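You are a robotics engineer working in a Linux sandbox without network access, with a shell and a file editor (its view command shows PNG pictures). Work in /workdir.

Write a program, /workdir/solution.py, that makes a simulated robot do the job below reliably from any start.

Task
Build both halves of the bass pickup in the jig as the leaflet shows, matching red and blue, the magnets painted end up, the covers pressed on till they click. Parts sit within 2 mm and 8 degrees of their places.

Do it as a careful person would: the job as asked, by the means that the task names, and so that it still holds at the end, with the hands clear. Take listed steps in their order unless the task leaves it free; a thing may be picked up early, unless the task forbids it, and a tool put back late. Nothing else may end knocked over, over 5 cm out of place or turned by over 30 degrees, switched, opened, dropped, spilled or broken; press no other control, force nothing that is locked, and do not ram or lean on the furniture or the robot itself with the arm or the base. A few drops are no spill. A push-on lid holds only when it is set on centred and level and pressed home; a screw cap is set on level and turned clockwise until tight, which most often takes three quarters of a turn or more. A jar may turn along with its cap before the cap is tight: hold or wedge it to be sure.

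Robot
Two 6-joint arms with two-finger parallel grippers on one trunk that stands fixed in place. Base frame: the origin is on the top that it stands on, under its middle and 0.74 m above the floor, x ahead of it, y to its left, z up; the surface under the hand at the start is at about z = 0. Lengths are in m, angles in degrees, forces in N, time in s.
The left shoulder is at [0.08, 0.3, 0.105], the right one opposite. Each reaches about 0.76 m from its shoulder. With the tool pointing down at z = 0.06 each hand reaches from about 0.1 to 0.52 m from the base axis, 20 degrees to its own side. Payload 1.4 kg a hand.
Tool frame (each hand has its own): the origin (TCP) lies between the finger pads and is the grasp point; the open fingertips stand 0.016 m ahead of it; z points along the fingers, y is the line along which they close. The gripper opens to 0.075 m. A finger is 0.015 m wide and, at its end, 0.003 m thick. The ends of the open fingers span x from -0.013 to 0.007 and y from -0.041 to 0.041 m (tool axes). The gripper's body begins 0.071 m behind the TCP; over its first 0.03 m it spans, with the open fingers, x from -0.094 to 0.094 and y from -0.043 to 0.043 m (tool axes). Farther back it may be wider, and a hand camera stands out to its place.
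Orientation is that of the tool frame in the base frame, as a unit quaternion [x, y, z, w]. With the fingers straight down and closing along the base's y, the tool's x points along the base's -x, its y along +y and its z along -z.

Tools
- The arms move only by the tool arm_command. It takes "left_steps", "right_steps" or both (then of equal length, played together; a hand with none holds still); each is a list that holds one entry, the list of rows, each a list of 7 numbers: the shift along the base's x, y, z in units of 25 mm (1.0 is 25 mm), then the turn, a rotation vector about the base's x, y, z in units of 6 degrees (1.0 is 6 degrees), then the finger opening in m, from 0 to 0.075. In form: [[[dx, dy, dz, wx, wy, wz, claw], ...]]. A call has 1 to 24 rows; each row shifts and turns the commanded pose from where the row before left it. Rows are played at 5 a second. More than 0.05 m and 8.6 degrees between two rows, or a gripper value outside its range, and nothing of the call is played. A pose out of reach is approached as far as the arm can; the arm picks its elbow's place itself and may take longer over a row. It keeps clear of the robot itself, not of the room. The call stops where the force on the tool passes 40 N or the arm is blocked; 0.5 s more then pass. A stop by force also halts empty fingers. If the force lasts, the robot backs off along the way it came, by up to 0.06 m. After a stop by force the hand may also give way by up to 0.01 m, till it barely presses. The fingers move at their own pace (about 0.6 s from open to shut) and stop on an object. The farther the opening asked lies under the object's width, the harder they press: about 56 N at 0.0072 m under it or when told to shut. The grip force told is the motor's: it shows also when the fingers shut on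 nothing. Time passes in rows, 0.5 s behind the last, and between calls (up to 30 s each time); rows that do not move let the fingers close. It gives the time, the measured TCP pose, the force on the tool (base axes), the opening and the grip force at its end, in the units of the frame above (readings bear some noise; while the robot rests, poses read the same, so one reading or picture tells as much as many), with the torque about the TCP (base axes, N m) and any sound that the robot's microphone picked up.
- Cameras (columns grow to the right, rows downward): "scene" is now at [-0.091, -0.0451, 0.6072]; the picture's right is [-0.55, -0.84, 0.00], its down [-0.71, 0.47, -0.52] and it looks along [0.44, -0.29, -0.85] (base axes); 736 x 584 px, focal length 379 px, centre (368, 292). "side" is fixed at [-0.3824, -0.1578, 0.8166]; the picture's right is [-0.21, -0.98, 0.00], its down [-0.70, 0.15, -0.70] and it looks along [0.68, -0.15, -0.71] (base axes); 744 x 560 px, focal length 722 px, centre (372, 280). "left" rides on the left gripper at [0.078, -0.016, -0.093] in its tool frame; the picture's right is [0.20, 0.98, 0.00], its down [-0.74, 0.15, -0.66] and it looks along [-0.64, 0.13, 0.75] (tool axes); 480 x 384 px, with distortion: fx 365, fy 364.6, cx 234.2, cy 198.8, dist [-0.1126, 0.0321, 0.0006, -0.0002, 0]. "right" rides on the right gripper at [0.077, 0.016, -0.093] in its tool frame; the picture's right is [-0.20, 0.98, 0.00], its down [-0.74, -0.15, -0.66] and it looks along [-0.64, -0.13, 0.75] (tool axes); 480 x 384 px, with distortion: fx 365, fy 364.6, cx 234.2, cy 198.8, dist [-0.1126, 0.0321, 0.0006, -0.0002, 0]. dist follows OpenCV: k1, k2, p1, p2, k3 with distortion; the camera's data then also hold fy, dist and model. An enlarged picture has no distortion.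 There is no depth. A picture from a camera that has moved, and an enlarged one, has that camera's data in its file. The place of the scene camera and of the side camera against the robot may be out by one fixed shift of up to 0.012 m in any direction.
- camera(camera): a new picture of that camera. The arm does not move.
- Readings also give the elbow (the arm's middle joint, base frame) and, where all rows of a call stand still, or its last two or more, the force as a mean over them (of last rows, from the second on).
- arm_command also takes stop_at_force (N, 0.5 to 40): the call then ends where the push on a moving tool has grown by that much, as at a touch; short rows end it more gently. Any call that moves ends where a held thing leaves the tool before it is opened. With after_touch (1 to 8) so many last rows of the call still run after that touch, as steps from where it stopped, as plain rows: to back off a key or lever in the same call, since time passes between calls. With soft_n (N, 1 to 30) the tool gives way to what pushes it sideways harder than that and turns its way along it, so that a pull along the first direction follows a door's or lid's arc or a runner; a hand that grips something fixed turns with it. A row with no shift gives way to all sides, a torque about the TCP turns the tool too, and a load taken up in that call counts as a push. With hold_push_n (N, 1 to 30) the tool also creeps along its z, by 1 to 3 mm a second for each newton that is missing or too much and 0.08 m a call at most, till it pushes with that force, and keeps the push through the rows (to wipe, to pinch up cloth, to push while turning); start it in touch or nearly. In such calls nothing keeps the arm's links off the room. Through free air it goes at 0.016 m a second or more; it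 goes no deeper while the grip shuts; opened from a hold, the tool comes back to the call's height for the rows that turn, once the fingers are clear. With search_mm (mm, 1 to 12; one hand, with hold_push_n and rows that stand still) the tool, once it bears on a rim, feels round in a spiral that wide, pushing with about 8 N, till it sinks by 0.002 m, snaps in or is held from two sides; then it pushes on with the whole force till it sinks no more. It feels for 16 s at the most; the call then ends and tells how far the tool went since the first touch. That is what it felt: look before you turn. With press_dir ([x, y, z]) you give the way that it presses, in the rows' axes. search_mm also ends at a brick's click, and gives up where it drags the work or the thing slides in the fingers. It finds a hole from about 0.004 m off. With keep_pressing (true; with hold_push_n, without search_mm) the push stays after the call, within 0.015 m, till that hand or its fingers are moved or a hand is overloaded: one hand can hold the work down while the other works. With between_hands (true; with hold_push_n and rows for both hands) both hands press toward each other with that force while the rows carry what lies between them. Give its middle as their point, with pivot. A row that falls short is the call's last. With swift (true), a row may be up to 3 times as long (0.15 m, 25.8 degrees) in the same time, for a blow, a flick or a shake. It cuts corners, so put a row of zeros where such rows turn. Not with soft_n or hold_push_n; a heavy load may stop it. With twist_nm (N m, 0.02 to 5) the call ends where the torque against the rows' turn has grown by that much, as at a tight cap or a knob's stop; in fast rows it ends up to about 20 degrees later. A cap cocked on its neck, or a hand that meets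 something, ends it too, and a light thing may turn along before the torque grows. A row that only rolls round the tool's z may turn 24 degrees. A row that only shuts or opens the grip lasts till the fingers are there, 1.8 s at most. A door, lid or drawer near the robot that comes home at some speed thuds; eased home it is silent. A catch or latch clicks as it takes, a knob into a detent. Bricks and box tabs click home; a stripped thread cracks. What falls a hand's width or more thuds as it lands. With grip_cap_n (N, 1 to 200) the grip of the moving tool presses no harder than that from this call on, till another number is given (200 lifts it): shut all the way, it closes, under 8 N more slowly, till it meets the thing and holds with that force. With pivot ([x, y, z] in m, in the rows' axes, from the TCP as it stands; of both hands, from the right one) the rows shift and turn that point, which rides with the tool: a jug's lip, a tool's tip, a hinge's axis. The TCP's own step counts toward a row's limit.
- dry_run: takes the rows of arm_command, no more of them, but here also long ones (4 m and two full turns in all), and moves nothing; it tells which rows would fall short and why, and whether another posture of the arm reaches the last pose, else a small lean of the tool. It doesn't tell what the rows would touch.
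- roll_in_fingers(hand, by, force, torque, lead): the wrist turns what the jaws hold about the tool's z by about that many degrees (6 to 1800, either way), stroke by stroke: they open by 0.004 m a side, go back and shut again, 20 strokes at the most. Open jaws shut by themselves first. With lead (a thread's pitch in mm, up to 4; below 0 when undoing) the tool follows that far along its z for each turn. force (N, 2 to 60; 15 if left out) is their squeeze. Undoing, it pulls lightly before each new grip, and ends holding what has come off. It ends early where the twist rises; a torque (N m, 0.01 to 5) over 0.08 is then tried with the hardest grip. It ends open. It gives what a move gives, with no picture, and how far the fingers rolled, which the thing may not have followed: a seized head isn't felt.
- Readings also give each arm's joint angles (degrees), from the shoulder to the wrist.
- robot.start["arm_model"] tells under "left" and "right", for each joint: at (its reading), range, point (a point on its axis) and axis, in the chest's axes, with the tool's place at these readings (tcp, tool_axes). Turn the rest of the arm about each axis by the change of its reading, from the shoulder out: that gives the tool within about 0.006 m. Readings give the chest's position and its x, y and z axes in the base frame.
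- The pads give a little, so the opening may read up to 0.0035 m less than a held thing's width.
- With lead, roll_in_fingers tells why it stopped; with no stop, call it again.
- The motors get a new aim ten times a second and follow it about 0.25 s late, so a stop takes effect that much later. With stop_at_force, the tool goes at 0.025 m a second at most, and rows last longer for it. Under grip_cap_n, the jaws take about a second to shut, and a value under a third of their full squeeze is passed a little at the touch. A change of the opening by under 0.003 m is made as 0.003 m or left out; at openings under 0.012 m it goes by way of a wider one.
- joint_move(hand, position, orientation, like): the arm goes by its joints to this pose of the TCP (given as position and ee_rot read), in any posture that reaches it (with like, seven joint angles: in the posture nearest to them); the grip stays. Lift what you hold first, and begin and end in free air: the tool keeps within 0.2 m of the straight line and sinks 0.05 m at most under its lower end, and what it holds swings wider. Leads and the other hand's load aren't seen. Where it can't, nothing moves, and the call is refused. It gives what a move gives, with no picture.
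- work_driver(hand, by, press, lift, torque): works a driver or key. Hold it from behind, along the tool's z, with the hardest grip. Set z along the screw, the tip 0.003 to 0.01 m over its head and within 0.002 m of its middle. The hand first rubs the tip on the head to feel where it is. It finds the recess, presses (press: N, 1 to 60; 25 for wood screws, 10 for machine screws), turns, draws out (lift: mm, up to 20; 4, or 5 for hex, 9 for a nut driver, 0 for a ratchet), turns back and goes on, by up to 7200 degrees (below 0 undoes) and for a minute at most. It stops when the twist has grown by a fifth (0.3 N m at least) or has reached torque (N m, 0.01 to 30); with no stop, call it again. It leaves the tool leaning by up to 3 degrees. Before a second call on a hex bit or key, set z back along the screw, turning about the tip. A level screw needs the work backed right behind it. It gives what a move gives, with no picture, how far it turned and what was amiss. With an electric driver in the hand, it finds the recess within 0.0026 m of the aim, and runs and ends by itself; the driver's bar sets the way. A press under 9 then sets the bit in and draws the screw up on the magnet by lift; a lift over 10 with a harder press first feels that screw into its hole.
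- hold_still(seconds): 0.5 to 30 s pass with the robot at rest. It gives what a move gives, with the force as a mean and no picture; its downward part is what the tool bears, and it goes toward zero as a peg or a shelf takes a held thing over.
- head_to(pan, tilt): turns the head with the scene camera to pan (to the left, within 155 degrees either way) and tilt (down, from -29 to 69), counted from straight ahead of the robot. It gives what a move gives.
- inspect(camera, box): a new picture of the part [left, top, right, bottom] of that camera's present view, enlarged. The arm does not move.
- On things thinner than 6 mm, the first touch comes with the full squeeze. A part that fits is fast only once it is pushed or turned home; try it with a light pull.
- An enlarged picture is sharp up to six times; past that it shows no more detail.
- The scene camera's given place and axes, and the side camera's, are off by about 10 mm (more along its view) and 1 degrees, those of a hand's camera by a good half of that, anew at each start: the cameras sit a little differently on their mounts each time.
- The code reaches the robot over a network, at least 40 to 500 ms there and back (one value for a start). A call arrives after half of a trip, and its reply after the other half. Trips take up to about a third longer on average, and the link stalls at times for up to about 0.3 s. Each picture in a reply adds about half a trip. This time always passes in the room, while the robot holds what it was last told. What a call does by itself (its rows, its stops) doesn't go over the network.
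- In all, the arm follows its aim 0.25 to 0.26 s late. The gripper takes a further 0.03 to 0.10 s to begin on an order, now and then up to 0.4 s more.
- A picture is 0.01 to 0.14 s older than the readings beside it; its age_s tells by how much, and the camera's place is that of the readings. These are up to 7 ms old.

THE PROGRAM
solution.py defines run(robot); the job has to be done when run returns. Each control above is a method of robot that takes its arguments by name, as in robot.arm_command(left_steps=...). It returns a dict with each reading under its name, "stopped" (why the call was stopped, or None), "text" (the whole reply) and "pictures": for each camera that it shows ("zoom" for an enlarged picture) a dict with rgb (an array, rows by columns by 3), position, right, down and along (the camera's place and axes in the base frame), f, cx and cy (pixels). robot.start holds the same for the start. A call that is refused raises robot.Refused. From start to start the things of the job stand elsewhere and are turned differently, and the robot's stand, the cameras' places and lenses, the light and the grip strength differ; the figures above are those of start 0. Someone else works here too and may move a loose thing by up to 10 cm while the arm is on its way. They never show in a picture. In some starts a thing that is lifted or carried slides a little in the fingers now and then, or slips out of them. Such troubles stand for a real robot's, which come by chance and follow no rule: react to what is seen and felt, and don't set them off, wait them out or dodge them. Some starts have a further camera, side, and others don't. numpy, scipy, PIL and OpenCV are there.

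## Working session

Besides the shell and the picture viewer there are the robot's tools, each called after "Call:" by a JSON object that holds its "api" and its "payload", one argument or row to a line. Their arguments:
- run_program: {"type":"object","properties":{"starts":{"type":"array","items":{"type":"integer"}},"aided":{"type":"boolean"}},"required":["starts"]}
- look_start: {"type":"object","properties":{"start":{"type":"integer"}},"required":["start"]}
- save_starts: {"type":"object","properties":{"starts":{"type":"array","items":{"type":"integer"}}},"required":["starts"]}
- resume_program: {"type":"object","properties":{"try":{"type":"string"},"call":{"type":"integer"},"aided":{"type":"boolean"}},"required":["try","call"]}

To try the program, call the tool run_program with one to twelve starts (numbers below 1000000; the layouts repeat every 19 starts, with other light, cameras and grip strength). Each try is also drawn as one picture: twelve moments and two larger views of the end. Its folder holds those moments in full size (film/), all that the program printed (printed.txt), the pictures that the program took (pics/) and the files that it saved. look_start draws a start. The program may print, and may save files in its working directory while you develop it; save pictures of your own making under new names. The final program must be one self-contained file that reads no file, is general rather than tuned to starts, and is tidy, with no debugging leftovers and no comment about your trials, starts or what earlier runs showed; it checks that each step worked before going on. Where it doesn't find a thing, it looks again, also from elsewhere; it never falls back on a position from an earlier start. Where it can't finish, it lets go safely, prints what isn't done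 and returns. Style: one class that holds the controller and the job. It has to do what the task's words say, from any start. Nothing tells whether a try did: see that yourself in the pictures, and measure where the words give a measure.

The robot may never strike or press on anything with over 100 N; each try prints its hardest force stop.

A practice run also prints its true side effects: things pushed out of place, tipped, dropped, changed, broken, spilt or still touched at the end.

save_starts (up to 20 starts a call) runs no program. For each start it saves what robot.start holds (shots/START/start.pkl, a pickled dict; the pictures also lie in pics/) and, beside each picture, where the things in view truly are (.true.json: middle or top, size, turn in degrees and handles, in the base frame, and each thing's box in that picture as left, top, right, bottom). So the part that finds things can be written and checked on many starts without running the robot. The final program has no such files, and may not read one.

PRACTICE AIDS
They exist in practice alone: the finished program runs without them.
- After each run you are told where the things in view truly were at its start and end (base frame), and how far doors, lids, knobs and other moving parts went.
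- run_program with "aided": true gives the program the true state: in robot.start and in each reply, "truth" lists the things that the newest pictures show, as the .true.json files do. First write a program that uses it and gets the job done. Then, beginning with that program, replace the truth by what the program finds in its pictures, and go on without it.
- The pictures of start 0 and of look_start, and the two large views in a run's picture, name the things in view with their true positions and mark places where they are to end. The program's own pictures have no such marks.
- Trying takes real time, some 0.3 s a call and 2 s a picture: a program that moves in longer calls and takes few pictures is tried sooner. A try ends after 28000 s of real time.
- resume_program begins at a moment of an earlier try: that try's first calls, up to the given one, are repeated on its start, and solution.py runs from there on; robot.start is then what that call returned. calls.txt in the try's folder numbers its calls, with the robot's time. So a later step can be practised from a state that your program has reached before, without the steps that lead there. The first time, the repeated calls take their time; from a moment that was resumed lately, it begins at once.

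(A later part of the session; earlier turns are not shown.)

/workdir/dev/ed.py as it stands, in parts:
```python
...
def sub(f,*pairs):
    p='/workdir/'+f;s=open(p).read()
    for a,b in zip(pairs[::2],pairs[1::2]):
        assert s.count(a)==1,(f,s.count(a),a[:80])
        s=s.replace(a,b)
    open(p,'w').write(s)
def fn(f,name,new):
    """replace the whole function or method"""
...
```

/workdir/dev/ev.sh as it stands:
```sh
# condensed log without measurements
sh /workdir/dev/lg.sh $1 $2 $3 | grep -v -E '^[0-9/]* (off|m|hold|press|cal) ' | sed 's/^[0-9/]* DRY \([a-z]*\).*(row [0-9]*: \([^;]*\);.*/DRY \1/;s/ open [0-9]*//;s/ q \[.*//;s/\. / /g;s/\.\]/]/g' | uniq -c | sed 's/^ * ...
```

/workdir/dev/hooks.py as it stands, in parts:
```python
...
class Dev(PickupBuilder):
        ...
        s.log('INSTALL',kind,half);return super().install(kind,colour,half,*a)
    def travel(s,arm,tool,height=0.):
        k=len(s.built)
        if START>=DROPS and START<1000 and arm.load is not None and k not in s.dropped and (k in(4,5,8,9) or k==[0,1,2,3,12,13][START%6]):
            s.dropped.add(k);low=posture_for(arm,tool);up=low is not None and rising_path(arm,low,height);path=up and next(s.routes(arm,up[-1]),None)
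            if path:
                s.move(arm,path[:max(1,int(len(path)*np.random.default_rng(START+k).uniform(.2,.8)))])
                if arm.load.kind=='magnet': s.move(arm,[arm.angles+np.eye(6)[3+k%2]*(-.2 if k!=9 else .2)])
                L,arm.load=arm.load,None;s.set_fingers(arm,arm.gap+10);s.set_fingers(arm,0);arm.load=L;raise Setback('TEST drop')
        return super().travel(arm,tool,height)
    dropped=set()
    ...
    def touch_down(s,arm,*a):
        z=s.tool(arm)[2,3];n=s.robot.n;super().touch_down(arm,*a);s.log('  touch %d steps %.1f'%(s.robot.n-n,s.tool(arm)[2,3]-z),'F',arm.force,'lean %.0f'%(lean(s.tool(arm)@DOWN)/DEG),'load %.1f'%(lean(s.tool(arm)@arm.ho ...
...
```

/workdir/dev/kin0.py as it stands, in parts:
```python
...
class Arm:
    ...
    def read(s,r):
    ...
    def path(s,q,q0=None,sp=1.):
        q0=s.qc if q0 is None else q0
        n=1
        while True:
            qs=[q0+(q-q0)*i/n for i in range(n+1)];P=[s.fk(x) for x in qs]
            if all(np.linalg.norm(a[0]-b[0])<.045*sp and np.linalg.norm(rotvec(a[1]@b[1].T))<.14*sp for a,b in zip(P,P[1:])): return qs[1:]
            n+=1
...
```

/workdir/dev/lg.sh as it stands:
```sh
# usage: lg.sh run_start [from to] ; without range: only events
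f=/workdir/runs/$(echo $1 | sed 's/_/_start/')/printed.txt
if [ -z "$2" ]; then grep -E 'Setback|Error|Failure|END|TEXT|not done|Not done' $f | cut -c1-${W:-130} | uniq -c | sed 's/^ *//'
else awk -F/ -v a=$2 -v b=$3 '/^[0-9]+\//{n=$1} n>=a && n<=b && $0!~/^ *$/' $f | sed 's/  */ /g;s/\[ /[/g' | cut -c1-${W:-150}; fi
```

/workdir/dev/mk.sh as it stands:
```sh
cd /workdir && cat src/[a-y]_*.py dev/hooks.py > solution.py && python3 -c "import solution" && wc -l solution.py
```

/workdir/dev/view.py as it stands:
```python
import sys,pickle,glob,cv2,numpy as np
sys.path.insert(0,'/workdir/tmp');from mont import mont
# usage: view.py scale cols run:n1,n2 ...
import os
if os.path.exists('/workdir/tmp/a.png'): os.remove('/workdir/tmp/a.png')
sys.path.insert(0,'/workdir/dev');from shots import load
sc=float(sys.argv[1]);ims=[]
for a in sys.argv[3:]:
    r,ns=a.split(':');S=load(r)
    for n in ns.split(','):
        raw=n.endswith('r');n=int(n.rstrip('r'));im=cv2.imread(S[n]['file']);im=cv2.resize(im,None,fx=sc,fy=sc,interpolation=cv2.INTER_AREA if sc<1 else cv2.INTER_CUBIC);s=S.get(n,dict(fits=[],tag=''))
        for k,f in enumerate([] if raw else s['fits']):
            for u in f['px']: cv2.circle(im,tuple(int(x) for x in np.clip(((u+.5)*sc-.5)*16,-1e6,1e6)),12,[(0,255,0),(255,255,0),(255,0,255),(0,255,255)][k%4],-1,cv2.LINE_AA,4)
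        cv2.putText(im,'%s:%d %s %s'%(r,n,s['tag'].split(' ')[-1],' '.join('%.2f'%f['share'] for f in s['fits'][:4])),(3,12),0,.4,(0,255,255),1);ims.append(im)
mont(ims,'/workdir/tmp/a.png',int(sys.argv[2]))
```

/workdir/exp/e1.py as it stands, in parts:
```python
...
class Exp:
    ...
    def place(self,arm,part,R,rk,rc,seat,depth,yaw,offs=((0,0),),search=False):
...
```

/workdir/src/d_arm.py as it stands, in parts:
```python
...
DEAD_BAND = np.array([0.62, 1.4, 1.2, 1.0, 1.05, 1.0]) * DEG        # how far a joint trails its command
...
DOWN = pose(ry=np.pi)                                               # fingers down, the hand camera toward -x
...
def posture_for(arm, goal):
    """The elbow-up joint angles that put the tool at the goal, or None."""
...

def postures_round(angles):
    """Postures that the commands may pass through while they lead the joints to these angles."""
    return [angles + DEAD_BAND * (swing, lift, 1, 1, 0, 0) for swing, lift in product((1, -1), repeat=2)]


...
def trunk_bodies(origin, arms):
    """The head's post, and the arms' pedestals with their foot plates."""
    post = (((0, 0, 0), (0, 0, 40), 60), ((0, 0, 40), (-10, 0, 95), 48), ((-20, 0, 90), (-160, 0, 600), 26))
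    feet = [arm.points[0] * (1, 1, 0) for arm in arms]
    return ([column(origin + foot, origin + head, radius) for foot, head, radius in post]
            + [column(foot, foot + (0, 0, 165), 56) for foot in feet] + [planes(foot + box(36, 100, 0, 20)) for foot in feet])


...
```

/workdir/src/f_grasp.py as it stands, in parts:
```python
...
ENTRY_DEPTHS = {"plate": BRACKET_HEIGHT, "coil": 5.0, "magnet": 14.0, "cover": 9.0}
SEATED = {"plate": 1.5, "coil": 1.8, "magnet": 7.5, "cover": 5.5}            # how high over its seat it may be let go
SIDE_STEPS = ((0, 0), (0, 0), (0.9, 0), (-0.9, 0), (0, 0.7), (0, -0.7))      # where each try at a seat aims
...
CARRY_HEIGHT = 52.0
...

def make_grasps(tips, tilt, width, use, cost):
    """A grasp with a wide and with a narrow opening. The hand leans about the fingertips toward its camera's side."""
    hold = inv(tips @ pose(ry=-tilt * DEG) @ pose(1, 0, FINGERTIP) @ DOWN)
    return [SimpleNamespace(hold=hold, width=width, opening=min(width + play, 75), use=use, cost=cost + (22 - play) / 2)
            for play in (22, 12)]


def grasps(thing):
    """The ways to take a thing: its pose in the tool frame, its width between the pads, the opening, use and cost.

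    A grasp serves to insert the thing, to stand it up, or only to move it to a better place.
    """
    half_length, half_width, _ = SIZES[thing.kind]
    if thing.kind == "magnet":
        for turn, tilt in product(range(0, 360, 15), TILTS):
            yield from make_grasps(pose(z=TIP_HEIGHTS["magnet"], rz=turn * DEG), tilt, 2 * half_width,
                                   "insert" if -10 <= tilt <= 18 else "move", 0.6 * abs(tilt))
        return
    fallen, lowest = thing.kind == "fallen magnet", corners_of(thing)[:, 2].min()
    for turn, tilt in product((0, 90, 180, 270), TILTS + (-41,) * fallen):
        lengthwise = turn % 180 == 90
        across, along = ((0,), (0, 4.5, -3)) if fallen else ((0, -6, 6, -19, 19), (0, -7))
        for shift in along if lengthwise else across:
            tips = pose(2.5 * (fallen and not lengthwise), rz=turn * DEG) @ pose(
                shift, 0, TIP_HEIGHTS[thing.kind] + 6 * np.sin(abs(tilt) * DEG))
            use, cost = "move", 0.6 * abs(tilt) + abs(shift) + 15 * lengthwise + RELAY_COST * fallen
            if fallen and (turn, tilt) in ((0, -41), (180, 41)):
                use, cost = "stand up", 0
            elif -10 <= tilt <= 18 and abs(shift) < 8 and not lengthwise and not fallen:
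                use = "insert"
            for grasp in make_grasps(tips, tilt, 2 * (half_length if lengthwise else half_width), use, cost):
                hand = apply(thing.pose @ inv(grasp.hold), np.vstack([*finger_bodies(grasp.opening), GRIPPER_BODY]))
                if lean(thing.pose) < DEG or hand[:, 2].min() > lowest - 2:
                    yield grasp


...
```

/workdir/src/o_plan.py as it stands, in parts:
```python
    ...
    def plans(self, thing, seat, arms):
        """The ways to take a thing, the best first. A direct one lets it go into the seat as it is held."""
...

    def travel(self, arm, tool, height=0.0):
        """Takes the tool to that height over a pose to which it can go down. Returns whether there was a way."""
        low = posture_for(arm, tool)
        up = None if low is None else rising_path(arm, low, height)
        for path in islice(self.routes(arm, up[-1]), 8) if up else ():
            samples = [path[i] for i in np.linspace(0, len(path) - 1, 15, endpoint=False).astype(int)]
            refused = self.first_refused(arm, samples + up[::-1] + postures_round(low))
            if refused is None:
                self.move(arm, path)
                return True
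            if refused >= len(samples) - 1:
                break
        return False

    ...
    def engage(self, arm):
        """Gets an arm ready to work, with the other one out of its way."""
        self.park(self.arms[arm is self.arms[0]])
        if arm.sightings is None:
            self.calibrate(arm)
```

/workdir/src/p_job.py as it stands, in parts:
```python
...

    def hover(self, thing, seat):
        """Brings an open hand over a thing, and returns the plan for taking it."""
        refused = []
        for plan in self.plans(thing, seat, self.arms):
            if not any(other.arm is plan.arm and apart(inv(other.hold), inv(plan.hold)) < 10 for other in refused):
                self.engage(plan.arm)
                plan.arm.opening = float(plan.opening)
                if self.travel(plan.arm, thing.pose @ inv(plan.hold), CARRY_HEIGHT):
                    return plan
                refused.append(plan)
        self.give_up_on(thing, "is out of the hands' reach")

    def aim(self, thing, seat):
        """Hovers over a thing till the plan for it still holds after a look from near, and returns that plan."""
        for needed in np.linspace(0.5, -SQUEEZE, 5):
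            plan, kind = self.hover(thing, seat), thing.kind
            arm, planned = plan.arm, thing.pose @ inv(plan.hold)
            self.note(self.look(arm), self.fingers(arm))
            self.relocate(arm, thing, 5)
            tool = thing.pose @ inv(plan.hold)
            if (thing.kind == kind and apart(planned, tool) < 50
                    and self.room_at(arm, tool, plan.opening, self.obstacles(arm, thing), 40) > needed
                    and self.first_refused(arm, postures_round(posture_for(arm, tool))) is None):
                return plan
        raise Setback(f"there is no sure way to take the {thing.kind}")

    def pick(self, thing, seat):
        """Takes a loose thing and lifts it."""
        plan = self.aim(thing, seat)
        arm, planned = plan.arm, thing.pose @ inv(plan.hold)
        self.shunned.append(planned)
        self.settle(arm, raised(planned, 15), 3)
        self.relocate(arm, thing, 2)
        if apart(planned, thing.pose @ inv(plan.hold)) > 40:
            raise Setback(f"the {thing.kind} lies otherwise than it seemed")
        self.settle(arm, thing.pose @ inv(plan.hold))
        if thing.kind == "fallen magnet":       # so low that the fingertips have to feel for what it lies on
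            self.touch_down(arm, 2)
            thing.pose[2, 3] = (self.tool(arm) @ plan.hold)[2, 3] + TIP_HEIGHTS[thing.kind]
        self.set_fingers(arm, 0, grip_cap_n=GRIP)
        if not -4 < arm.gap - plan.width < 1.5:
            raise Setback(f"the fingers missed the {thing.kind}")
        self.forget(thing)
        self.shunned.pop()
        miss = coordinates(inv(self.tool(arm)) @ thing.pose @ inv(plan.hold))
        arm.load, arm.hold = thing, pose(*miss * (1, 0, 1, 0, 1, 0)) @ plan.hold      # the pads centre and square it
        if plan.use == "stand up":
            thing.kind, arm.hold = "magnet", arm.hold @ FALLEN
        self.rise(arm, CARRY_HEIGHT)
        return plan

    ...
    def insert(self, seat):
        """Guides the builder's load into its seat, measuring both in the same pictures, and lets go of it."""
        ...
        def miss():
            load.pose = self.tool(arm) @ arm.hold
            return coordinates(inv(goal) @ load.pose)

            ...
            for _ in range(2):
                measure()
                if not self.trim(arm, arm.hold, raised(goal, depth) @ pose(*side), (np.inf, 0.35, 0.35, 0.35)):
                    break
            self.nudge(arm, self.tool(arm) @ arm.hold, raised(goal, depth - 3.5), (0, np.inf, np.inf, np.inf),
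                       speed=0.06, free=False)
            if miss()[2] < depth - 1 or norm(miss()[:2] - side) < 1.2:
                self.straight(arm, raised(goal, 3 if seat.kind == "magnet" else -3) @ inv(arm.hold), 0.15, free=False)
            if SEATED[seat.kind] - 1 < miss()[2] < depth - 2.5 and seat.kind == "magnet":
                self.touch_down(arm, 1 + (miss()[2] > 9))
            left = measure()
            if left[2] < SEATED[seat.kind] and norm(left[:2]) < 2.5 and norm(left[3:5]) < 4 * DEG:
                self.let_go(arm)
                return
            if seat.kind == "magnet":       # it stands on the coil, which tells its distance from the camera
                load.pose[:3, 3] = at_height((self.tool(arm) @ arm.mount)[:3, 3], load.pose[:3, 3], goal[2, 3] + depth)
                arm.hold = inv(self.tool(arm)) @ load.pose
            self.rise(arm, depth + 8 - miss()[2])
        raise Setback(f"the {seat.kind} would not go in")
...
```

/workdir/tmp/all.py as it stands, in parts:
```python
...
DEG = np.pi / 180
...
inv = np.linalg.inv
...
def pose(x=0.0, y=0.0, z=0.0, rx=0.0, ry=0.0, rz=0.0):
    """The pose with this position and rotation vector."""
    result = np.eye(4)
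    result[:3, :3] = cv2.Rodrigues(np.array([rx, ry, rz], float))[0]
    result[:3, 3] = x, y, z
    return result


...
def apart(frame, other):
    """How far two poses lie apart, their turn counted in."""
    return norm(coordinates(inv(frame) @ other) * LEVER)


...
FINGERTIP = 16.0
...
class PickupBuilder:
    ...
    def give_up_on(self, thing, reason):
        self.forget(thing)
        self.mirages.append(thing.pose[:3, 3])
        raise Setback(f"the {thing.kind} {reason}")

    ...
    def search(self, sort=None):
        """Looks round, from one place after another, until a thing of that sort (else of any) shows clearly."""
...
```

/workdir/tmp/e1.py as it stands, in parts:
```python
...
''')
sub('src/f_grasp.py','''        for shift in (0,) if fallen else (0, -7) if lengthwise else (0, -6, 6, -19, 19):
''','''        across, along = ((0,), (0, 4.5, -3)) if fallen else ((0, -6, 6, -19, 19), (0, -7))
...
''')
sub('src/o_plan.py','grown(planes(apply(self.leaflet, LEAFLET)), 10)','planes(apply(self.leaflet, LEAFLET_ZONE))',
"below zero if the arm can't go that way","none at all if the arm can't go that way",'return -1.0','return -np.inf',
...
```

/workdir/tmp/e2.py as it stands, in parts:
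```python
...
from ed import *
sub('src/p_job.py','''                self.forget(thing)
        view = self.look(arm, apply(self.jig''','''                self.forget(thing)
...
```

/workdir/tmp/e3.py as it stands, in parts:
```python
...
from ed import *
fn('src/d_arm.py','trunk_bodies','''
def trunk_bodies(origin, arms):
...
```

View /workdir/tmp/a.png

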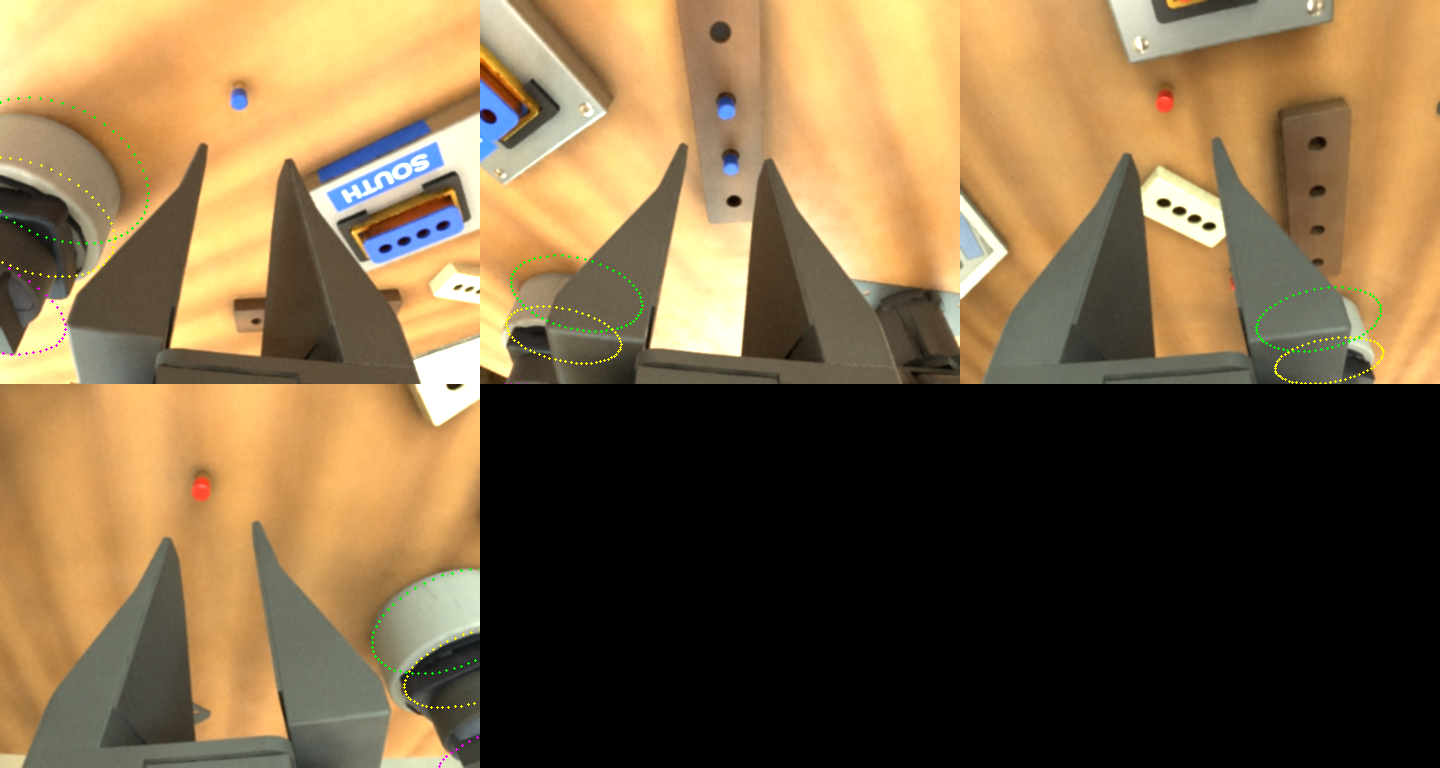

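```bash
cd /workdir; for s in 133 135 144; do n=$(grep -B1 "would not go in" runs/019_start$s/printed.txt | head -1 | cut -d/ -f1); echo "== $s $n"; sh dev/lg.sh 019_$s $((n-135)) $((n+3)) | awk '/INSTALL/{b=""} {b=b"\n"$0} END{print b}' | head -24; done
```

```text
== 133 524

389/582 hover magnet [561.5 -429.2 0. ] right direct tilt 18 open 30 cost 11 q [-14. 52. 38. 71. 91. 1.]
391/582 reloc 0.94 [-2.2 0.9 0.7 0. 0. -0. ] mag z 0.7 true [564, -418, 0, -1] -43.0 0
395/588 reloc 0.95 [-0.5 -0.7 0.1 0. 0. 0. ] mag z 0.8 true [564, -418, 0, -1] -43.0 0
407/607 hold 0.78 [0.5 -0.1 0.3 1.6 0.4 -0.5] gap 6.7
407/607 m 0.78 0.85 [-3.1 2.1 40. -1.1 0.6 0. ] F [0.1 -0.1 -0.2] true [402, -208, 62, 61] -88.0 0
411/614 m 0.78 0.88 [-2.1 -0.5 18. -0.4 0.3 0. ] F [-0.6 -0.4 -0.1] true [401, -211, 40, 40] -88.0 1
417/622 m 0.78 0.83 [-0.2 -1.5 18. -0.8 -0.4 -0. ] F [-0.3 -0.3 0.1] true [402, -213, 40, 40] -88.0 2
425/635 touch 1 steps -0.5 F [-1.4 1. 2.1] lean 17 load 0.6
426/635 m 0.78 0.85 [-0.1 -0.3 9.2 0.3 -0. 0. ] F [-1.4 1. 2.1] true [402, -212, 31, 30] -87.0 2
429/637 hold 0.63 [-0. 0.1 0. 0.1 -0. -0. ] gap 6.7
429/637 m 0.63 0.89 [-4.5 2.8 25.1 0.5 -0.2 0. ] F [-0.9 -0.3 -1.2] true [404, -211, 42, 41] -87.0 3
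431/640 m 0.63 0.88 [0.1 -2.7 18.1 -0.2 0.1 0. ] F [-1.1 -0.6 0. ] true [403, -219, 35, 34] -87.0 2
437/648 m 0.63 0.83 [-0.2 -1.4 18. 0.2 0.3 -0. ] F [-1.1 -0.1 -0.9] true [404, -218, 35, 34] -87.0 2
443/658 off [1.2 0.8 7.2] nudge
444/660 off [-0.4 -0.2 14.4] straight
445/660 m 0.63 0.88 [0.1 0.1 17.7 0.2 0. -0. ] F [-0.6 -0.3 11.8] true [405, -217, 35, 34] -87.0 2
448/662 hold 0.67 [0. -0. 0. -0.2 0.3 0.1] gap 6.7
448/662 m 0.67 0.81 [3.6 -1.7 25.7 0.8 0. -0. ] F [-0.2 -0.7 -0.6] true [406, -217, 46, 46] -87.0 2
450/665 m 0.67 0.88 [0.1 -1.6 18. -0.3 0.1 0. ] F [-1.5 -0.2 -0.2] true [403, -214, 39, 38] -87.0 2
456/673 m 0.67 0.89 [0.4 -0.2 18.2 -0. 0. 0. ] F [-0.6 -0.4 0.3] true [404, -213, 39, 38] -87.0 2
463/684 off [-1.2 0.3 7.4] straight
464/686 touch 1 steps -0.1 F [-1.7 -1.3 2.5] lean 17 load 0.4
465/686 m 0.67 0.88 [-0.7 -0.3 10.3 0.2 0.1 -0. ] F [-1.7 -1.3 2.5] true [403, -213, 31, 30] -87.0 2
== 135 402

278/386 hover magnet [358.7 -94.5 0. ] right direct tilt 0 open 30 cost 0 q [30. 16. 96. 67. 90. 75.]
280/386 reloc 0.90 [-0.3 1.1 0.5 0. 0. -0. ] mag z 0.5 true [335, -98, 0, -1] 123.0 0
283/390 reloc 0.94 [-1.2 -0.1 -0. 0. 0. -0. ] mag z 0.5 true [335, -98, 0, -1] 123.0 0
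293/407 hold 0.86 [-0.1 0.3 -0. -0.9 1.2 -0. ] gap 6.7
293/407 m 0.86 0.96 [-0.3 2.4 35.9 0.4 0.6 -0. ] F [0.5 0.5 -0.3] true [239, -191, 58, 58] -100.0 0
295/410 m 0.86 0.97 [0.1 -1.7 19.2 0.2 0.1 -0. ] F [-0.9 1.3 2.8] true [242, -189, 41, 40] -100.0 0
301/417 m 0.86 0.97 [0.4 -1.3 18.8 0.3 0.2 -0. ] F [1.4 2.7 3.2] true [242, -189, 41, 40] -100.0 0
308/428 off [5. 2.6 10.1] straight
309/428 m 0.86 0.98 [-2. -6.6 13.1 -2. 1.1 0. ] F [0.2 0.5 7.8] true [247, -188, 35, 34] -100.0 2
312/430 hold 0.86 [-0. -0. -0. 0.1 -0.2 0. ] gap 6.7
312/430 m 0.86 0.90 [-1.8 -3.5 22.9 -1.9 0.8 0. ] F [0.7 0.7 -0.3] true [245, -189, 44, 44] -100.0 2
314/433 m 0.86 0.98 [-1.7 -3.2 19. -0.9 0.4 0. ] F [0.1 0.3 3.4] true [244, -189, 40, 40] -100.0 1
320/440 m 0.86 0.97 [-0.5 -3.7 18.6 -0.9 0.2 0. ] F [0.4 1.2 1.5] true [244, -188, 39, 40] -100.0 1
327/450 m 0.86 0.97 [-0.6 -6. 14.1 -0.3 -0. -0. ] F [0.1 -0.9 7.3] true [246, -187, 35, 34] -100.0 1
330/452 hold 0.86 [-0. 0. -0. 0.1 -0.2 0. ] gap 6.7
330/452 m 0.86 0.98 [-0.5 -3.7 21.8 -0.3 -0.2 -0. ] F [-0.4 -1.1 -1.3] true [244, -188, 43, 42] -100.0 1
332/454 m 0.86 0.97 [-0.7 -3.6 19. -0.6 0.5 0. ] F [2. 1.5 2.4] true [244, -188, 40, 40] -100.0 1
338/462 m 0.86 0.98 [2. -2.3 18.5 -0.4 -0.2 -0. ] F [0.9 2.1 1.6] true [241, -187, 39, 40] -100.0 1
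345/471 m 0.86 0.97 [4. -4.3 14.1 0.5 -0.6 0. ] F [-0.3 1.4 8.8] true [241, -185, 35, 34] -100.0 1
348/473 hold 0.75 [-0. -0. -0. 0.2 -0.2 0. ] gap 6.7
348/473 m 0.75 0.97 [1.4 -3. 21.8 0.8 0.2 -0. ] F [-0.7 0.7 -0.8] true [242, -187, 43, 42] -100.0 1
351/477 m 0.75 0.97 [4.1 -2.4 17. -0.5 -0.8 -0. ] F [0.1 2. 1.1] true [240, -186, 38, 38] -100.0 1
357/486 m 0.75 0.97 [3.8 -2. 17.3 -0.5 -0.3 -0. ] F [0.4 2.8 2.1] true [240, -187, 38, 38] -100.0 1
== 144 464

355/628 INSTALL magnet blue
357/634 off [-5. -0.1 -8.4] travel
357/634 hover magnet [493.8 -91.6 0. ] right direct tilt 10 open 30 cost 6 q [27. 57. 32. 84. 89. -3.]
359/634 reloc 0.92 [-1.8 -0.5 0.4 0. 0. 0. ] mag z 0.4 true [497, -88, 0, -1] 128.0 0
365/646 off [-1.3 -1.4 -7.5] nudge
367/648 reloc 0.94 [-1.1 -0.9 -0.5 0. 0. 0. ] mag z -0.1 true [497, -88, 0, -1] 128.0 0
378/667 hold 0.84 [-0.2 0.1 -0.1 -0.2 0.3 0. ] gap 6.7
378/667 m 0.84 1.00 [-2.5 -3.6 37.4 -0.3 0.4 0. ] F [0. 0. -0.1] true [383, -196, 58, 58] 84.0 1
380/671 m 0.84 1.00 [-0.9 -0.8 16.7 -0.4 0.4 0. ] F [0.5 0.4 -0.1] true [386, -196, 37, 38] 84.0 1
386/679 m 0.84 1.00 [0. 0.2 16.2 -0.2 0.2 0. ] F [-0.4 -0.1 0.9] true [387, -196, 37, 36] 85.0 1
390/687 touch 1 steps -0.5 F [-0.5 -0.9 2.8] lean 11 load 0.6
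391/687 m 0.84 0.91 [-0. 0.3 7.9 0.2 -0.2 0. ] F [-0.5 -0.9 2.8] true [387, -196, 29, 28] 85.0 1
394/690 hold 0.45 [0.7 0.5 0.5 0.5 0.5 -0.1] gap 6.7
394/690 m 0.45 1.00 [-7.1 -3.2 20.5 -0.6 0. 0. ] F [-0.4 0.1 -0.9] true [386, -196, 36, 36] 85.0 1
396/694 m 0.45 0.91 [-4.7 -0.7 18.6 0.1 0.9 -0. ] F [-2.9 0. 1.2] true [389, -196, 34, 33] 86.0 1
402/704 m 0.45 0.99 [-4.2 -0.1 18.9 0.2 0.8 -0. ] F [-2.9 0.5 0.9] true [390, -196, 34, 33] 86.0 1
408/716 off [0.9 0.5 8.2] nudge
409/716 m 0.45 1.00 [-3.9 0.5 19.1 -0.2 0.9 0. ] F [-4.6 0.4 4.8] true [391, -196, 34, 34] 86.0 1
412/718 hold 0.65 [-0.6 -0.5 -0.4 0.7 0.2 -0.1] gap 6.7
412/718 m 0.65 1.00 [1.9 -2.1 20.6 -1.6 -0.1 -0. ] F [-1. -0.2 -1.2] true [391, -199, 41, 40] 86.0 1
414/722 m 0.65 1.00 [1.4 1.4 17.1 0.3 -0.3 0. ] F [-0.2 0.3 -0.6] true [392, -196, 37, 36] 86.0 2
419/729 m 0.65 1.00 [1.3 0.7 17. 0.2 -0.2 0. ] F [0.7 0.4 0.5] true [392, -197, 37, 36] 86.0 2
421/733 off [0.6 -0.1 11.1] straight
```

```bash
cd /workdir; sh dev/ev.sh 019_135 240 520 | cut -c1-170; python3 dev/view.py 0.6 4 019_135:293r,301r,309r,320r 019_133:426r,465r 019_144:391r,409r
```

```text
242/323 hover magnet [245.2 -129.2 0 ] right direct tilt 0 cost 0
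244/323 reloc 0.91 [0.8 -1.6 0.7 0 0 -0 ] mag z 0.7 true [221, -130, 0, -1] -176.0 0
247/327 reloc 0.92 [0.2 -0.8 0.2 0 0 -0 ] mag z 1.0 true [221, -130, 0, -1] -176.0 0
253/338 TEXT stopped in row 13 (right hand): the held thing left the tool; the commanded pose is now the measured one
Setback: the right arm stopped: stopped in row 13 (right hand): the held thing left the tool; the commanded pose is now the measured one
256/342 SEARCH
278/386 hover magnet [358.7 -94.5 0 ] right direct tilt 0 cost 0
280/386 reloc 0.90 [-0.3 1.1 0.5 0 0 -0 ] mag z 0.5 true [335, -98, 0, -1] 123.0 0
283/390 reloc 0.94 [-1.2 -0.1 -0 0 0 -0 ] mag z 0.5 true [335, -98, 0, -1] 123.0 0
Setback: the magnet would not go in
416/568 touch 2 steps -3.3 F [-0.6 -1 2.9] lean 1 load 0.2
418/571 put down [321.4 -99.5 0 ]
421/576 CHECK 0.76 0.95 [0.2 -0 0 0 0 -0.3] true [241, -194, 29, 30] 78.0 23
421/576 INSTALL magnet red
424/586 hover magnet [321.4 -99.5 0 ] right direct tilt 0 cost 0
426/586 reloc 0.92 [-1.3 0.4 -0.2 0 0 0 ] mag z -0.2 true [298, -104, 0, -1] -153.0 0
429/590 reloc 0.90 [0.2 0.1 0.8 0 0 -0 ] mag z 0.6 true [298, -104, 0, -1] -153.0 0
469/643 touch 1 steps -0.2 F [0.2 -0.6 7.5] lean 1 load 0.8
508/685 CHECK 0.77 0.96 None true [241, -188, 21, 20] 90.0 0
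Setback: the magnet is not in its place
513/691 CHECK 0.66 0.94 None true [241, -188, 21, 20] 90.0 0
513/691 SEARCH
```

View /workdir/tmp/a.png

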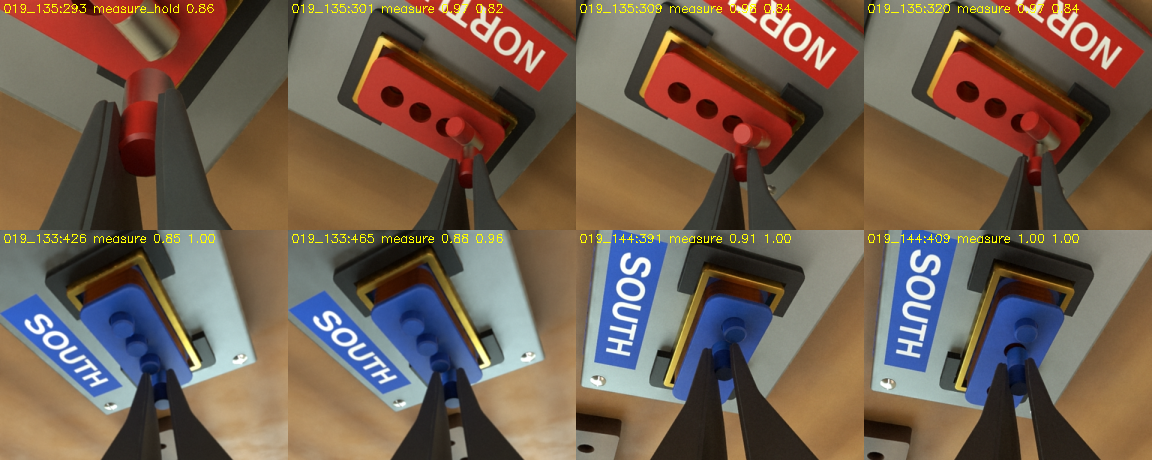

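```bash
cd /workdir; cat > tmp/p4.py <<'EOF'
import re,glob,sys,numpy as np
R=[]
for f in sorted(glob.glob('runs/01[789]_*/printed.txt')):
    L=open(f).read().split('\n');kind=None;prev=None;tilt=0
    for l in L:
        if 'INSTALL' in l: kind=l.split()[2];first=True
        if ' hover ' in l: tilt=int(re.search(r'tilt (\d+)',l)[1])
        m=re.search(r'^(\d+)/\d+ +m \S+ \S+ \[(.*?)\] F \[(.*?)\] true \[(.*?)\]',l)
        if m: prev=(f[5:17],int(m[1]),*[np.array(x.replace(',',' ').split(),float) for x in m.groups()[1:]])
        elif prev and kind=='magnet' and re.search(r'CHECK| hold |Setback',l):
            if prev[2][2]<20: R.append((*prev,tilt,first));first=False
            prev=None
for t in (0,10,18):
    for ins in (1,0):
        s=[r for r in R if r[5]==t and r[6] and (r[4][2]<33)==ins]
        print('tilt',t,'in' if ins else 'out',len(s),'z miss',np.sort([r[2][2] for r in s])[::-1][:14] , 'err(z est-true)',np.percentile([r[2][2]+21-r[4][2] for r in s],[0,10,50,90,100]).round(1) if s else '')
for r in R:
    if r[6] and r[4][2]>=33: print(*r)
EOF
python3 tmp/p4.py; sh dev/ev.sh 019_135 513 720 | cut -c1-150 | head -40
```

```text
513/691 CHECK 0.66 0.94 None true [241, -188, 21, 20] 90.0 0
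513/691 SEARCH
532/697 found rmag(257,-214,18|1.4)
534/734 hover magnet [257.2 -213.6 18 ] right direct tilt 18 cost 16
536/734 reloc 0.98 [0.6 0.4 1.4 0 0 -0 ] mag z 19.4 true [232, -214, 18, 18] 77.0 0
539/739 reloc 0.85 [-0.9 -0.1 -0.1 0 0 -0 ] mag z 19.3 true [232, -214, 18, 18] 77.0 0
560/767 CHECK 0.99 0.96 [0.1 -0.3 0 0 0 0.1] true [249, -197, 21, 20] 31.0 0
560/767 INSTALL magnet red
562/772 hover magnet [126.5 -33.2 0 ] right direct tilt 0 cost 0
564/772 reloc 0.88 [-1.7 -1.5 3.5 0 0 0 ] mag z 3.5 true [105, -32, 0, -1] -127.0 0
567/776 reloc 0.92 [-1 -0.7 1.3 0 0 0 ] mag z 4.8 true [105, -32, 0, -1] -127.0 0
586/801 CHECK 0.92 1.00 [-0.2 -0.4 0 0 0 -0 ] true [257, -205, 21, 20] 179.0 0
586/801 INSTALL magnet red
589/810 hover magnet [210.9 45.7 0 ] right direct tilt 0 cost 0
591/810 reloc 0.87 [1.5 -1.7 4.1 0 0 0 ] mag z 4.1 true [191, 45, 0, -1] -122.0 0
594/814 reloc 0.92 [-0.5 -0.6 1 0 0 0 ] mag z 5.2 true [191, 45, 0, -1] -122.0 0
612/837 CHECK 0.85 1.00 [0.2 0.3 0 0 0 -0.1] true [264, -215, 21, 20] -164.0 0
612/837 INSTALL magnet blue
614/844 hover magnet [424.3 -269.1 0 ] right direct tilt 0 cost 0
616/844 reloc 0.92 [-1.5 0.2 -1 0 0 -0 ] mag z -1.0 true [397, -271, 0, -1] -13.0 0
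619/849 reloc 0.92 [-0.4 -0.2 -0.2 0 0 0 ] mag z -1.2 true [397, -271, 0, -1] -13.0 0
648/888 CHECK 0.83 1.00 [0.2 0.1 0 0 0 -0.2] true [309, -258, 21, 20] -58.0 0
648/888 INSTALL magnet blue
650/894 hover magnet [447.9 -360.4 6 ] right direct tilt 0 cost 0
652/894 reloc 0.87 [-0.6 0.4 -0.3 0 0 -0 ] mag z 5.7 true [421, -363, 6, 6] -22.0 0
655/898 reloc 0.90 [0.3 0.1 -0.4 0 0 -0 ] mag z 5.3 true [421, -363, 6, 6] -22.0 0
674/924 CHECK 0.91 0.98 [-0 1 0 0 0 -0.7] true [317, -267, 21, 20] -66.0 0
674/924 INSTALL magnet blue
676/929 hover magnet [576.3 -415.2 0 ] right direct tilt 10 cost 6
678/929 reloc 0.91 [0.7 0.2 -1.4 0 0 -0 ] mag z -1.4 true [547, -423, 0, -1] 99.0 0
683/937 reloc 0.95 [-1.2 2 -0.1 0 0 0 ] mag z -1.5 true [547, -423, 0, -1] 99.0 0
704/967 CHECK 0.83 0.96 [0.9 -0.6 0 0 0 0.4] true [325, -274, 21, 20] -120.0 0
704/967 INSTALL magnet blue
706/973 hover magnet [627.5 -483.4 0 ] right RELAY tilt 27 cost 16
708/973 reloc 0.98 [-2 0.3 0.1 0 0 -0 ] mag z 0.1 true [597, -485, 0, -1] -87.0 0
713/980 reloc 0.93 [-1.6 0.8 -0.2 0 0 -0 ] mag z -0.1 true [597, -485, 0, -1] -87.0 0Traceback (most recent call last):
  File "/workdir/tmp/p4.py", line 6, in <module>
    if 'INSTALL' in l: kind=l.split()[2];first=True
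                            ~~~~~~~~~^^^
IndexError: list index out of range
```

```bash
cd /workdir; sed -i "s/if 'INSTALL' in l: kind/if 'INSTALL ' in l and len(l.split())>3: kind/" tmp/p4.py; python3 tmp/p4.py; wc -c runs/019*/printed.txt | tail -3
```

```text
tilt 0 in 148 z miss [7.5 7.4 7.4 7.3 7.2 7.2 7.1 6.9 6.8 6.8 6.6 6.4 6.4 6.4] err(z est-true) [-2.1 -1.5 -0.7  0.2  6.3]
tilt 0 out 1 z miss [14.1] err(z est-true) [-1.9 -1.9 -1.9 -1.9 -1.9]
tilt 10 in 7 z miss [7.9 5.3 5.  4.5 4.1 3.5 2.5] err(z est-true) [-1.5 -1.5 -0.5  0.1  0.3]
tilt 10 out 0 z miss [] err(z est-true) 
tilt 18 in 5 z miss [9.2 9.  6.4 6.4 4.3] err(z est-true) [-1.6 -1.4 -0.8 -0.6 -0.6]
tilt 18 out 0 z miss [] err(z est-true) 
019_start135 453 [-1.3  0.5 14.1 -1.3  0.7  0. ] [-0.3 -2.8  7.8] [ 248. -197.   37.   36.] 0 True
 36864 runs/019_start147/printed.txt
 22029 runs/019_start148/printed.txt
270067 total
```

```bash
cd /workdir; for r in 019_137:55:100 019_147:228:330 019_148:255:420; do IFS=: read a b c <<< "$r"; echo == $a; sh dev/ev.sh $a $b $c | grep -v -E "DRY|Setback: the .* arm stopped" | cut -c1-130 | head -24; done; sh dev/ev.sh 019_147 330 520 | grep -E "fallen|SEARCH|found|put" | cut -c1-130
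```

```text
== 019_137
55/87 hover plate [618.8 254.4 0 ] left RELAY tilt 27 cost 16
57/87 reloc 0.90 [-0 0.1 -3.9 0 0 0 ] pla z -3.9 true [626, 249, 0, 0] 6.0 0
61/93 reloc 0.91 [0.2 -0.2 0.7 0 0 0.1] pla z -3.1 true [626, 249, 0, 0] 6.0 0
65/101 TEXT stopped in row 6 (left hand): the held thing left the tool; the commanded pose is now the measured one
69/107 SEARCH
81/113 found _pla(607,249,1|1.8)
83/150 hover plate [607 248.7 1.5] left RELAY tilt 29 cost 25
85/150 reloc 0.89 [0.4 0.1 -2.1 0 0 -0.1] pla z -2.1 true [622, 248, 0, 0] 4.0 0
92/161 reloc 0.82 [-0.8 -3 -0.3 0 0 -0.1] pla z -2.4 true [622, 248, 0, 0] 4.0 0
== 019_147
229/226 hover coil [55.8 -149.9 0.6] right RELAY tilt 20 cost 27
231/226 reloc 1.00 [0.2 0.8 0.8 0 0 0.1] coi z 0.8 true [68, -157, 0, 0] 140.0 0
234/230 reloc 1.00 [0.3 0.7 0.5 0 0 0 ] coi z 1.2 true [68, -157, 0, 0] 140.0 0
240/241 TEXT stopped in row 7 (right hand): the held thing left the tool; the commanded pose is now the measured one
244/246 SEARCH
256/253 found rcoi(78,-132,0|1.8)
261/278 hover coil [77.9 -131.7 0 ] right RELAY tilt 18 cost 33
263/278 reloc 0.93 [0.3 0.3 2.9 0 0 0.2] coi z 2.9 true [87, -135, 0, 0] 108.0 0
275/290 hover coil [74.9 -124.1 2.9] right RELAY tilt 10 cost 28
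277/290 reloc 1.00 [-0.2 -0 1.1 0 0 -0 ] coi z 1.1 true [87, -135, 0, 0] 108.0 0
280/295 reloc 0.90 [0.2 0.9 0.3 0 0 0.1] coi z 1.4 true [87, -135, 0, 0] 108.0 0
294/318 touch 1 steps -0.2 F [-0.4 -0.6 4 ] lean 9 load 0.2
296/322 put down [100 79.2 0 ]
298/327 hover coil [100 79.2 0 ] right direct tilt 0 cost 0
300/327 reloc 0.91 [0.1 0.1 2.3 0 0 0.2] coi z 2.3 true [108, 70, 0, 0] -128.0 0
303/332 reloc 0.90 [0 0.6 0.3 0 0 0 ] coi z 2.5 true [108, 70, 0, 0] -128.0 0
== 019_148
255/340 hover magnet [149.3 272.1 0 ] left direct tilt 0 cost 0
257/340 reloc 0.92 [-0.3 -0.6 -2.4 0 0 0 ] mag z -2.4 true [171, 275, 0, -1] 54.0 0
260/345 reloc 0.95 [-1 -0.3 -0.5 0 0 -0 ] mag z -2.9 true [171, 275, 0, -1] 54.0 0
268/360 TEXT stopped in row 16 (left hand): the held thing left the tool; the commanded pose is now the measured one
271/363 SEARCH
290/369 found rfal(254,199,-1|1.5)
292/402 hover fallen magnet [254.1 198.5 -1.1] left RELAY tilt 0 cost 65
294/402 reloc 0.90 [0.1 1.3 -1 0 0 2.8] fal z -2.1 true [275, 200, -1, -6] -49.0 90
297/406 reloc 0.86 [-0.9 0.1 -0.4 0 0 -0.2] fal z -2.5 true [275, 200, -1, -6] -49.0 90
300/411 touch 1 steps -0.6 F [-1.1 1.4 4.9] lean 0 
312/430 touch 4 steps -8.7 F [-0.2 1.3 3.6] lean 2 load 0.9
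314/434 put down [359.2 159.8 0 ]
316/438 hover fallen magnet [359.2 159.8 0 ] left RELAY tilt 41 cost 0
318/438 reloc 0.45 0.74 [-6.5 1.2 -2.6 0 0 -0.6] fal z -2.6 true [381, 161, -1, -6] -24.0 90
321/443 reloc 0.78 [-0.8 -0 0.3 0 0 -0 ] fal z -2.3 true [381, 161, -1, -6] -24.0 90
328/454 touch 1 steps -0.1 F [1.4 3.2 7.5] lean 42 
Setback: the fingers missed the fallen magnet
336/472 hover fallen magnet [356 159.9 5.8] left RELAY tilt 41 cost 0
338/472 reloc 0.28 0.99 [0 -0.8 -10.4 0 0 -0.2] fal z -4.6 true [381, 161, -1, -6] -24.0 90
342/479 reloc 0.92 [0 0 1.1 0 0 0.1] fal z -3.5 true [381, 161, -1, -6] -24.0 90
349/490 touch 1 steps -0.1 F [-0.3 1 6.2] lean 41 
360/512 touch 1 steps -1.3 F [-1.4 0.4 3.1] lean 44 load 6.4
362/516 put down [360.3 160 0 ]
365/526 hover magnet [360.3 160 0 ] left direct tilt 0 cost 0
```

```bash
cd /workdir; grep -h "approached as far" runs/01[5-9]*/printed.txt | cut -c1-330 | head -14; sed -n 186,192p runs/019_start145/calls.txt | cut -c1-600
```

```text
335/451 TEXT left hand out of reach, approached as far as the arm can: row 16 (row 16: joint 4 at its end (1 is at the shoulder); short by 0.007 m and 0.0 degrees)
362/485 TEXT left hand out of reach, approached as far as the arm can: row 7 (row 7: joint 4 at its end (1 is at the shoulder); short by 0.011 m and 3.0 degrees)
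389/517 TEXT left hand out of reach, approached as far as the arm can: row 8 (row 8: joint 4 at its end (1 is at the shoulder); short by 0.016 m and 5.0 degrees)
416/551 TEXT left hand out of reach, approached as far as the arm can: row 9 (row 9: joint 4 at its end (1 is at the shoulder); short by 0.007 m and 2.0 degrees)
314/483 TEXT left hand out of reach, approached as far as the arm can: row 2 (row 2: the arm would meet the robot's body; short by 0.003 m and 0.0 degrees)
340/520 TEXT left hand out of reach, approached as far as the arm can: row 2 (row 2: the arm would meet the robot's body; short by 0.007 m and 0.0 degrees)
223/233 TEXT right hand out of reach, approached as far as the arm can: row 1 (row 1: the arm would meet the robot's body; short by 0.004 m and 1.0 degrees)
301/289 TEXT right hand out of reach, approached as far as the arm can: row 1 (row 1: the arm would meet the robot's body; short by 0.008 m and 2.0 degrees)
1947/4769 TEXT right hand out of reach, approached as far as the arm can: row 8 (row 8: the arm would meet the robot's body; short by 0.005 m and 2.0 degrees)
1951/4775 TEXT right hand out of reach, approached as far as the arm can: row 7 (row 7: the arm would meet the robot's body; short by 0.007 m and 6.0 degrees)
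92/139 TEXT left hand out of reach, approached as far as the arm can: row 10 (row 10: the arm would meet the robot's body; short by 0.004 m and 5.0 degrees)
189/273 TEXT left hand out of reach, approached as far as the arm can: row 2 (row 2: the arm would meet the robot's body; short by 0.013 m and 1.0 degrees)
238/328 TEXT left hand out of reach, approached as far as the arm can: row 2 (row 2: the arm would meet the robot's body; short by 0.004 m and 0.0 degrees)
277/366 TEXT left hand out of reach, approached as far as the arm can: row 2 (row 2: the arm would meet the robot's body; short by 0.006 m and 0.0 degrees)
186 269.2 s dry_run
187 271.5 s arm_command
188 271.7 s inspect
189 273.1 s arm_command
190 274.8 s hold_still
191 275.7 s joint_move
192 278.2 s arm_command
```

```bash
cd /workdir; cat > tmp/e4.py <<'EOF'
import sys;sys.path.insert(0,'/workdir/dev')
from ed import *
sub('src/d_arm.py','(-10, 0, 95), 48)','(-10, 0, 95), 41)')
fn('src/d_arm.py','postures_round','''
def postures_round(angles, leeway):
    """Postures that the commands may pass through while they lead the joints to these angles."""
    return [angles + leeway * DEAD_BAND * (swing, lift, bend, bend, 0, 0) for bend, swing, lift in product((1, -1), repeat=3)]
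''')
sub('src/f_grasp.py','"magnet": 7.5, "cover": 5.5}            #','"magnet": 10.8, "cover": 5.5}           #',
'''    """The ways to take a thing: its pose in the tool frame, its width between the pads, the opening, use and cost.

    A grasp serves to insert the thing, to stand it up, or only to move it to a better place.
    """''','''    """The ways to take a thing: the tool's pose against it, its pose in the shut hand, width, opening, use and cost.

    A grasp serves to insert the thing, to stand it up, or only to move it to a better place.
    """''','thing.pose @ inv(grasp.hold)','thing.pose @ grasp.tool')
fn('src/f_grasp.py','make_grasps','''
def make_grasps(tips, tilt, width, use, cost):
    """Grasps that end with the fingertips there, the hand leaning about them toward its camera's side.

    They come with a wide or a narrow opening and, for cramped places, off-centre or askew, which the pads set right.
    """
    tool, slack = pose(ry=-tilt * DEG) @ pose(1, 0, FINGERTIP) @ DOWN, min(75 - width, 30) / 2 - 3
    ways = [(22, pose(), 0), (12, pose(), 5)]
    ways += [(30, pose(y=side * slack), 120) for side in (1, -1) if width > 20]
    ways += [(30, pose(rz=side * 20 * DEG), 140) for side in (1, -1) if 20 < width < 40]
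    return [SimpleNamespace(tool=tips @ offset @ tool, hold=inv(tips @ tool), width=width, opening=min(width + play, 75),
                            use=use, cost=cost + extra) for play, offset, extra in ways]
''')
sub('src/o_plan.py','tool = thing.pose @ inv(plan.hold)','tool = thing.pose @ plan.tool',
'def travel(self, arm, tool, height=0.0):','def travel(self, arm, tool, height=0.0, leeway=1.0):',
'len(path) - 1, 15, endpoint','len(path) - 1, 13, endpoint','up[::-1] + postures_round(low)','up[::-2] + postures_round(low, leeway)')
fn('src/p_job.py','hover','''
    def hover(self, thing, seat):
        """Brings an open hand over a thing, and returns the plan for taking it."""
        for leeway in (1.0, 0.4):
            refused = []
            for plan in self.plans(thing, seat, self.arms):
                if not any(other.arm is plan.arm and apart(other.tool, plan.tool) < 3 for other in refused):
                    self.engage(plan.arm)
                    plan.arm.opening, plan.leeway = float(plan.opening), leeway
                    if self.travel(plan.arm, thing.pose @ plan.tool, CARRY_HEIGHT, leeway):
                        return plan
                    refused.append(plan)
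        self.give_up_on(thing, "is out of the hands' reach")
''')
p='/workdir/src/p_job.py';s=open(p).read()
s=s.replace('inv(self.tool(arm)) @ thing.pose @ inv(plan.hold)','KEEP').replace('thing.pose @ inv(plan.hold)','thing.pose @ plan.tool').replace('KEEP','inv(self.tool(arm)) @ thing.pose @ inv(plan.hold)')
open(p,'w').write(s)
sub('src/p_job.py','postures_round(posture_for(arm, tool))','postures_round(posture_for(arm, tool), plan.leeway)',
'''            if SEATED[seat.kind] - 1 < miss()[2] < depth - 2.5 and seat.kind == "magnet":
                self.touch_down(arm, 1 + (miss()[2] > 9))
''','')
sub('dev/hooks.py','def travel(s,arm,tool,height=0.):','def travel(s,arm,tool,height=0.,*a):','return super().travel(arm,tool,height)','return super().travel(arm,tool,height,*a)')
EOF
python3 tmp/e4.py; sh dev/mk.sh; python3 dev/view.py 0.6 4 019_148:294,297,318,321,338,342; sh dev/lg.sh 019_148 298 330 | cut -c1-140
```

```text
1801 solution.py
300/411 touch 1 steps -0.6 F [-1.1 1.4 4.9] lean 0 
303/415 hold 0.75 [-0.3 -0.3 -0.1 -0. 1.2 -0.5] gap 6.6
306/420 hold 0.74 [0.2 0.1 0.1 0. 1.4 -0.2] gap 6.6
312/430 touch 4 steps -8.7 F [-0.2 1.3 3.6] lean 2 load 0.9
314/434 put down [359.2 159.8 0. ]
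316/438 hover fallen magnet [359.2 159.8 0. ] left RELAY tilt 41 open 30 cost 0 q [-3. 36. 87. 77. 53. 58.]
318/438 reloc 0.45 0.74 [-6.5 1.2 -2.6 0. 0. -0.6] fal z -2.6 true [381, 161, -1, -6] -24.0 90
321/443 reloc 0.78 [-0.8 -0. 0.3 0. 0. -0. ] fal z -2.3 true [381, 161, -1, -6] -24.0 90
325/450 off [-0.5 1.4 7. ] nudge
326/451 off [-0.1 1.2 7.4] nudge
327/453 off [-0. 1.3 7.5] nudge
328/454 touch 1 steps -0.1 F [1.4 3.2 7.5] lean 42 
Setback: the fingers missed the fallen magnet
```

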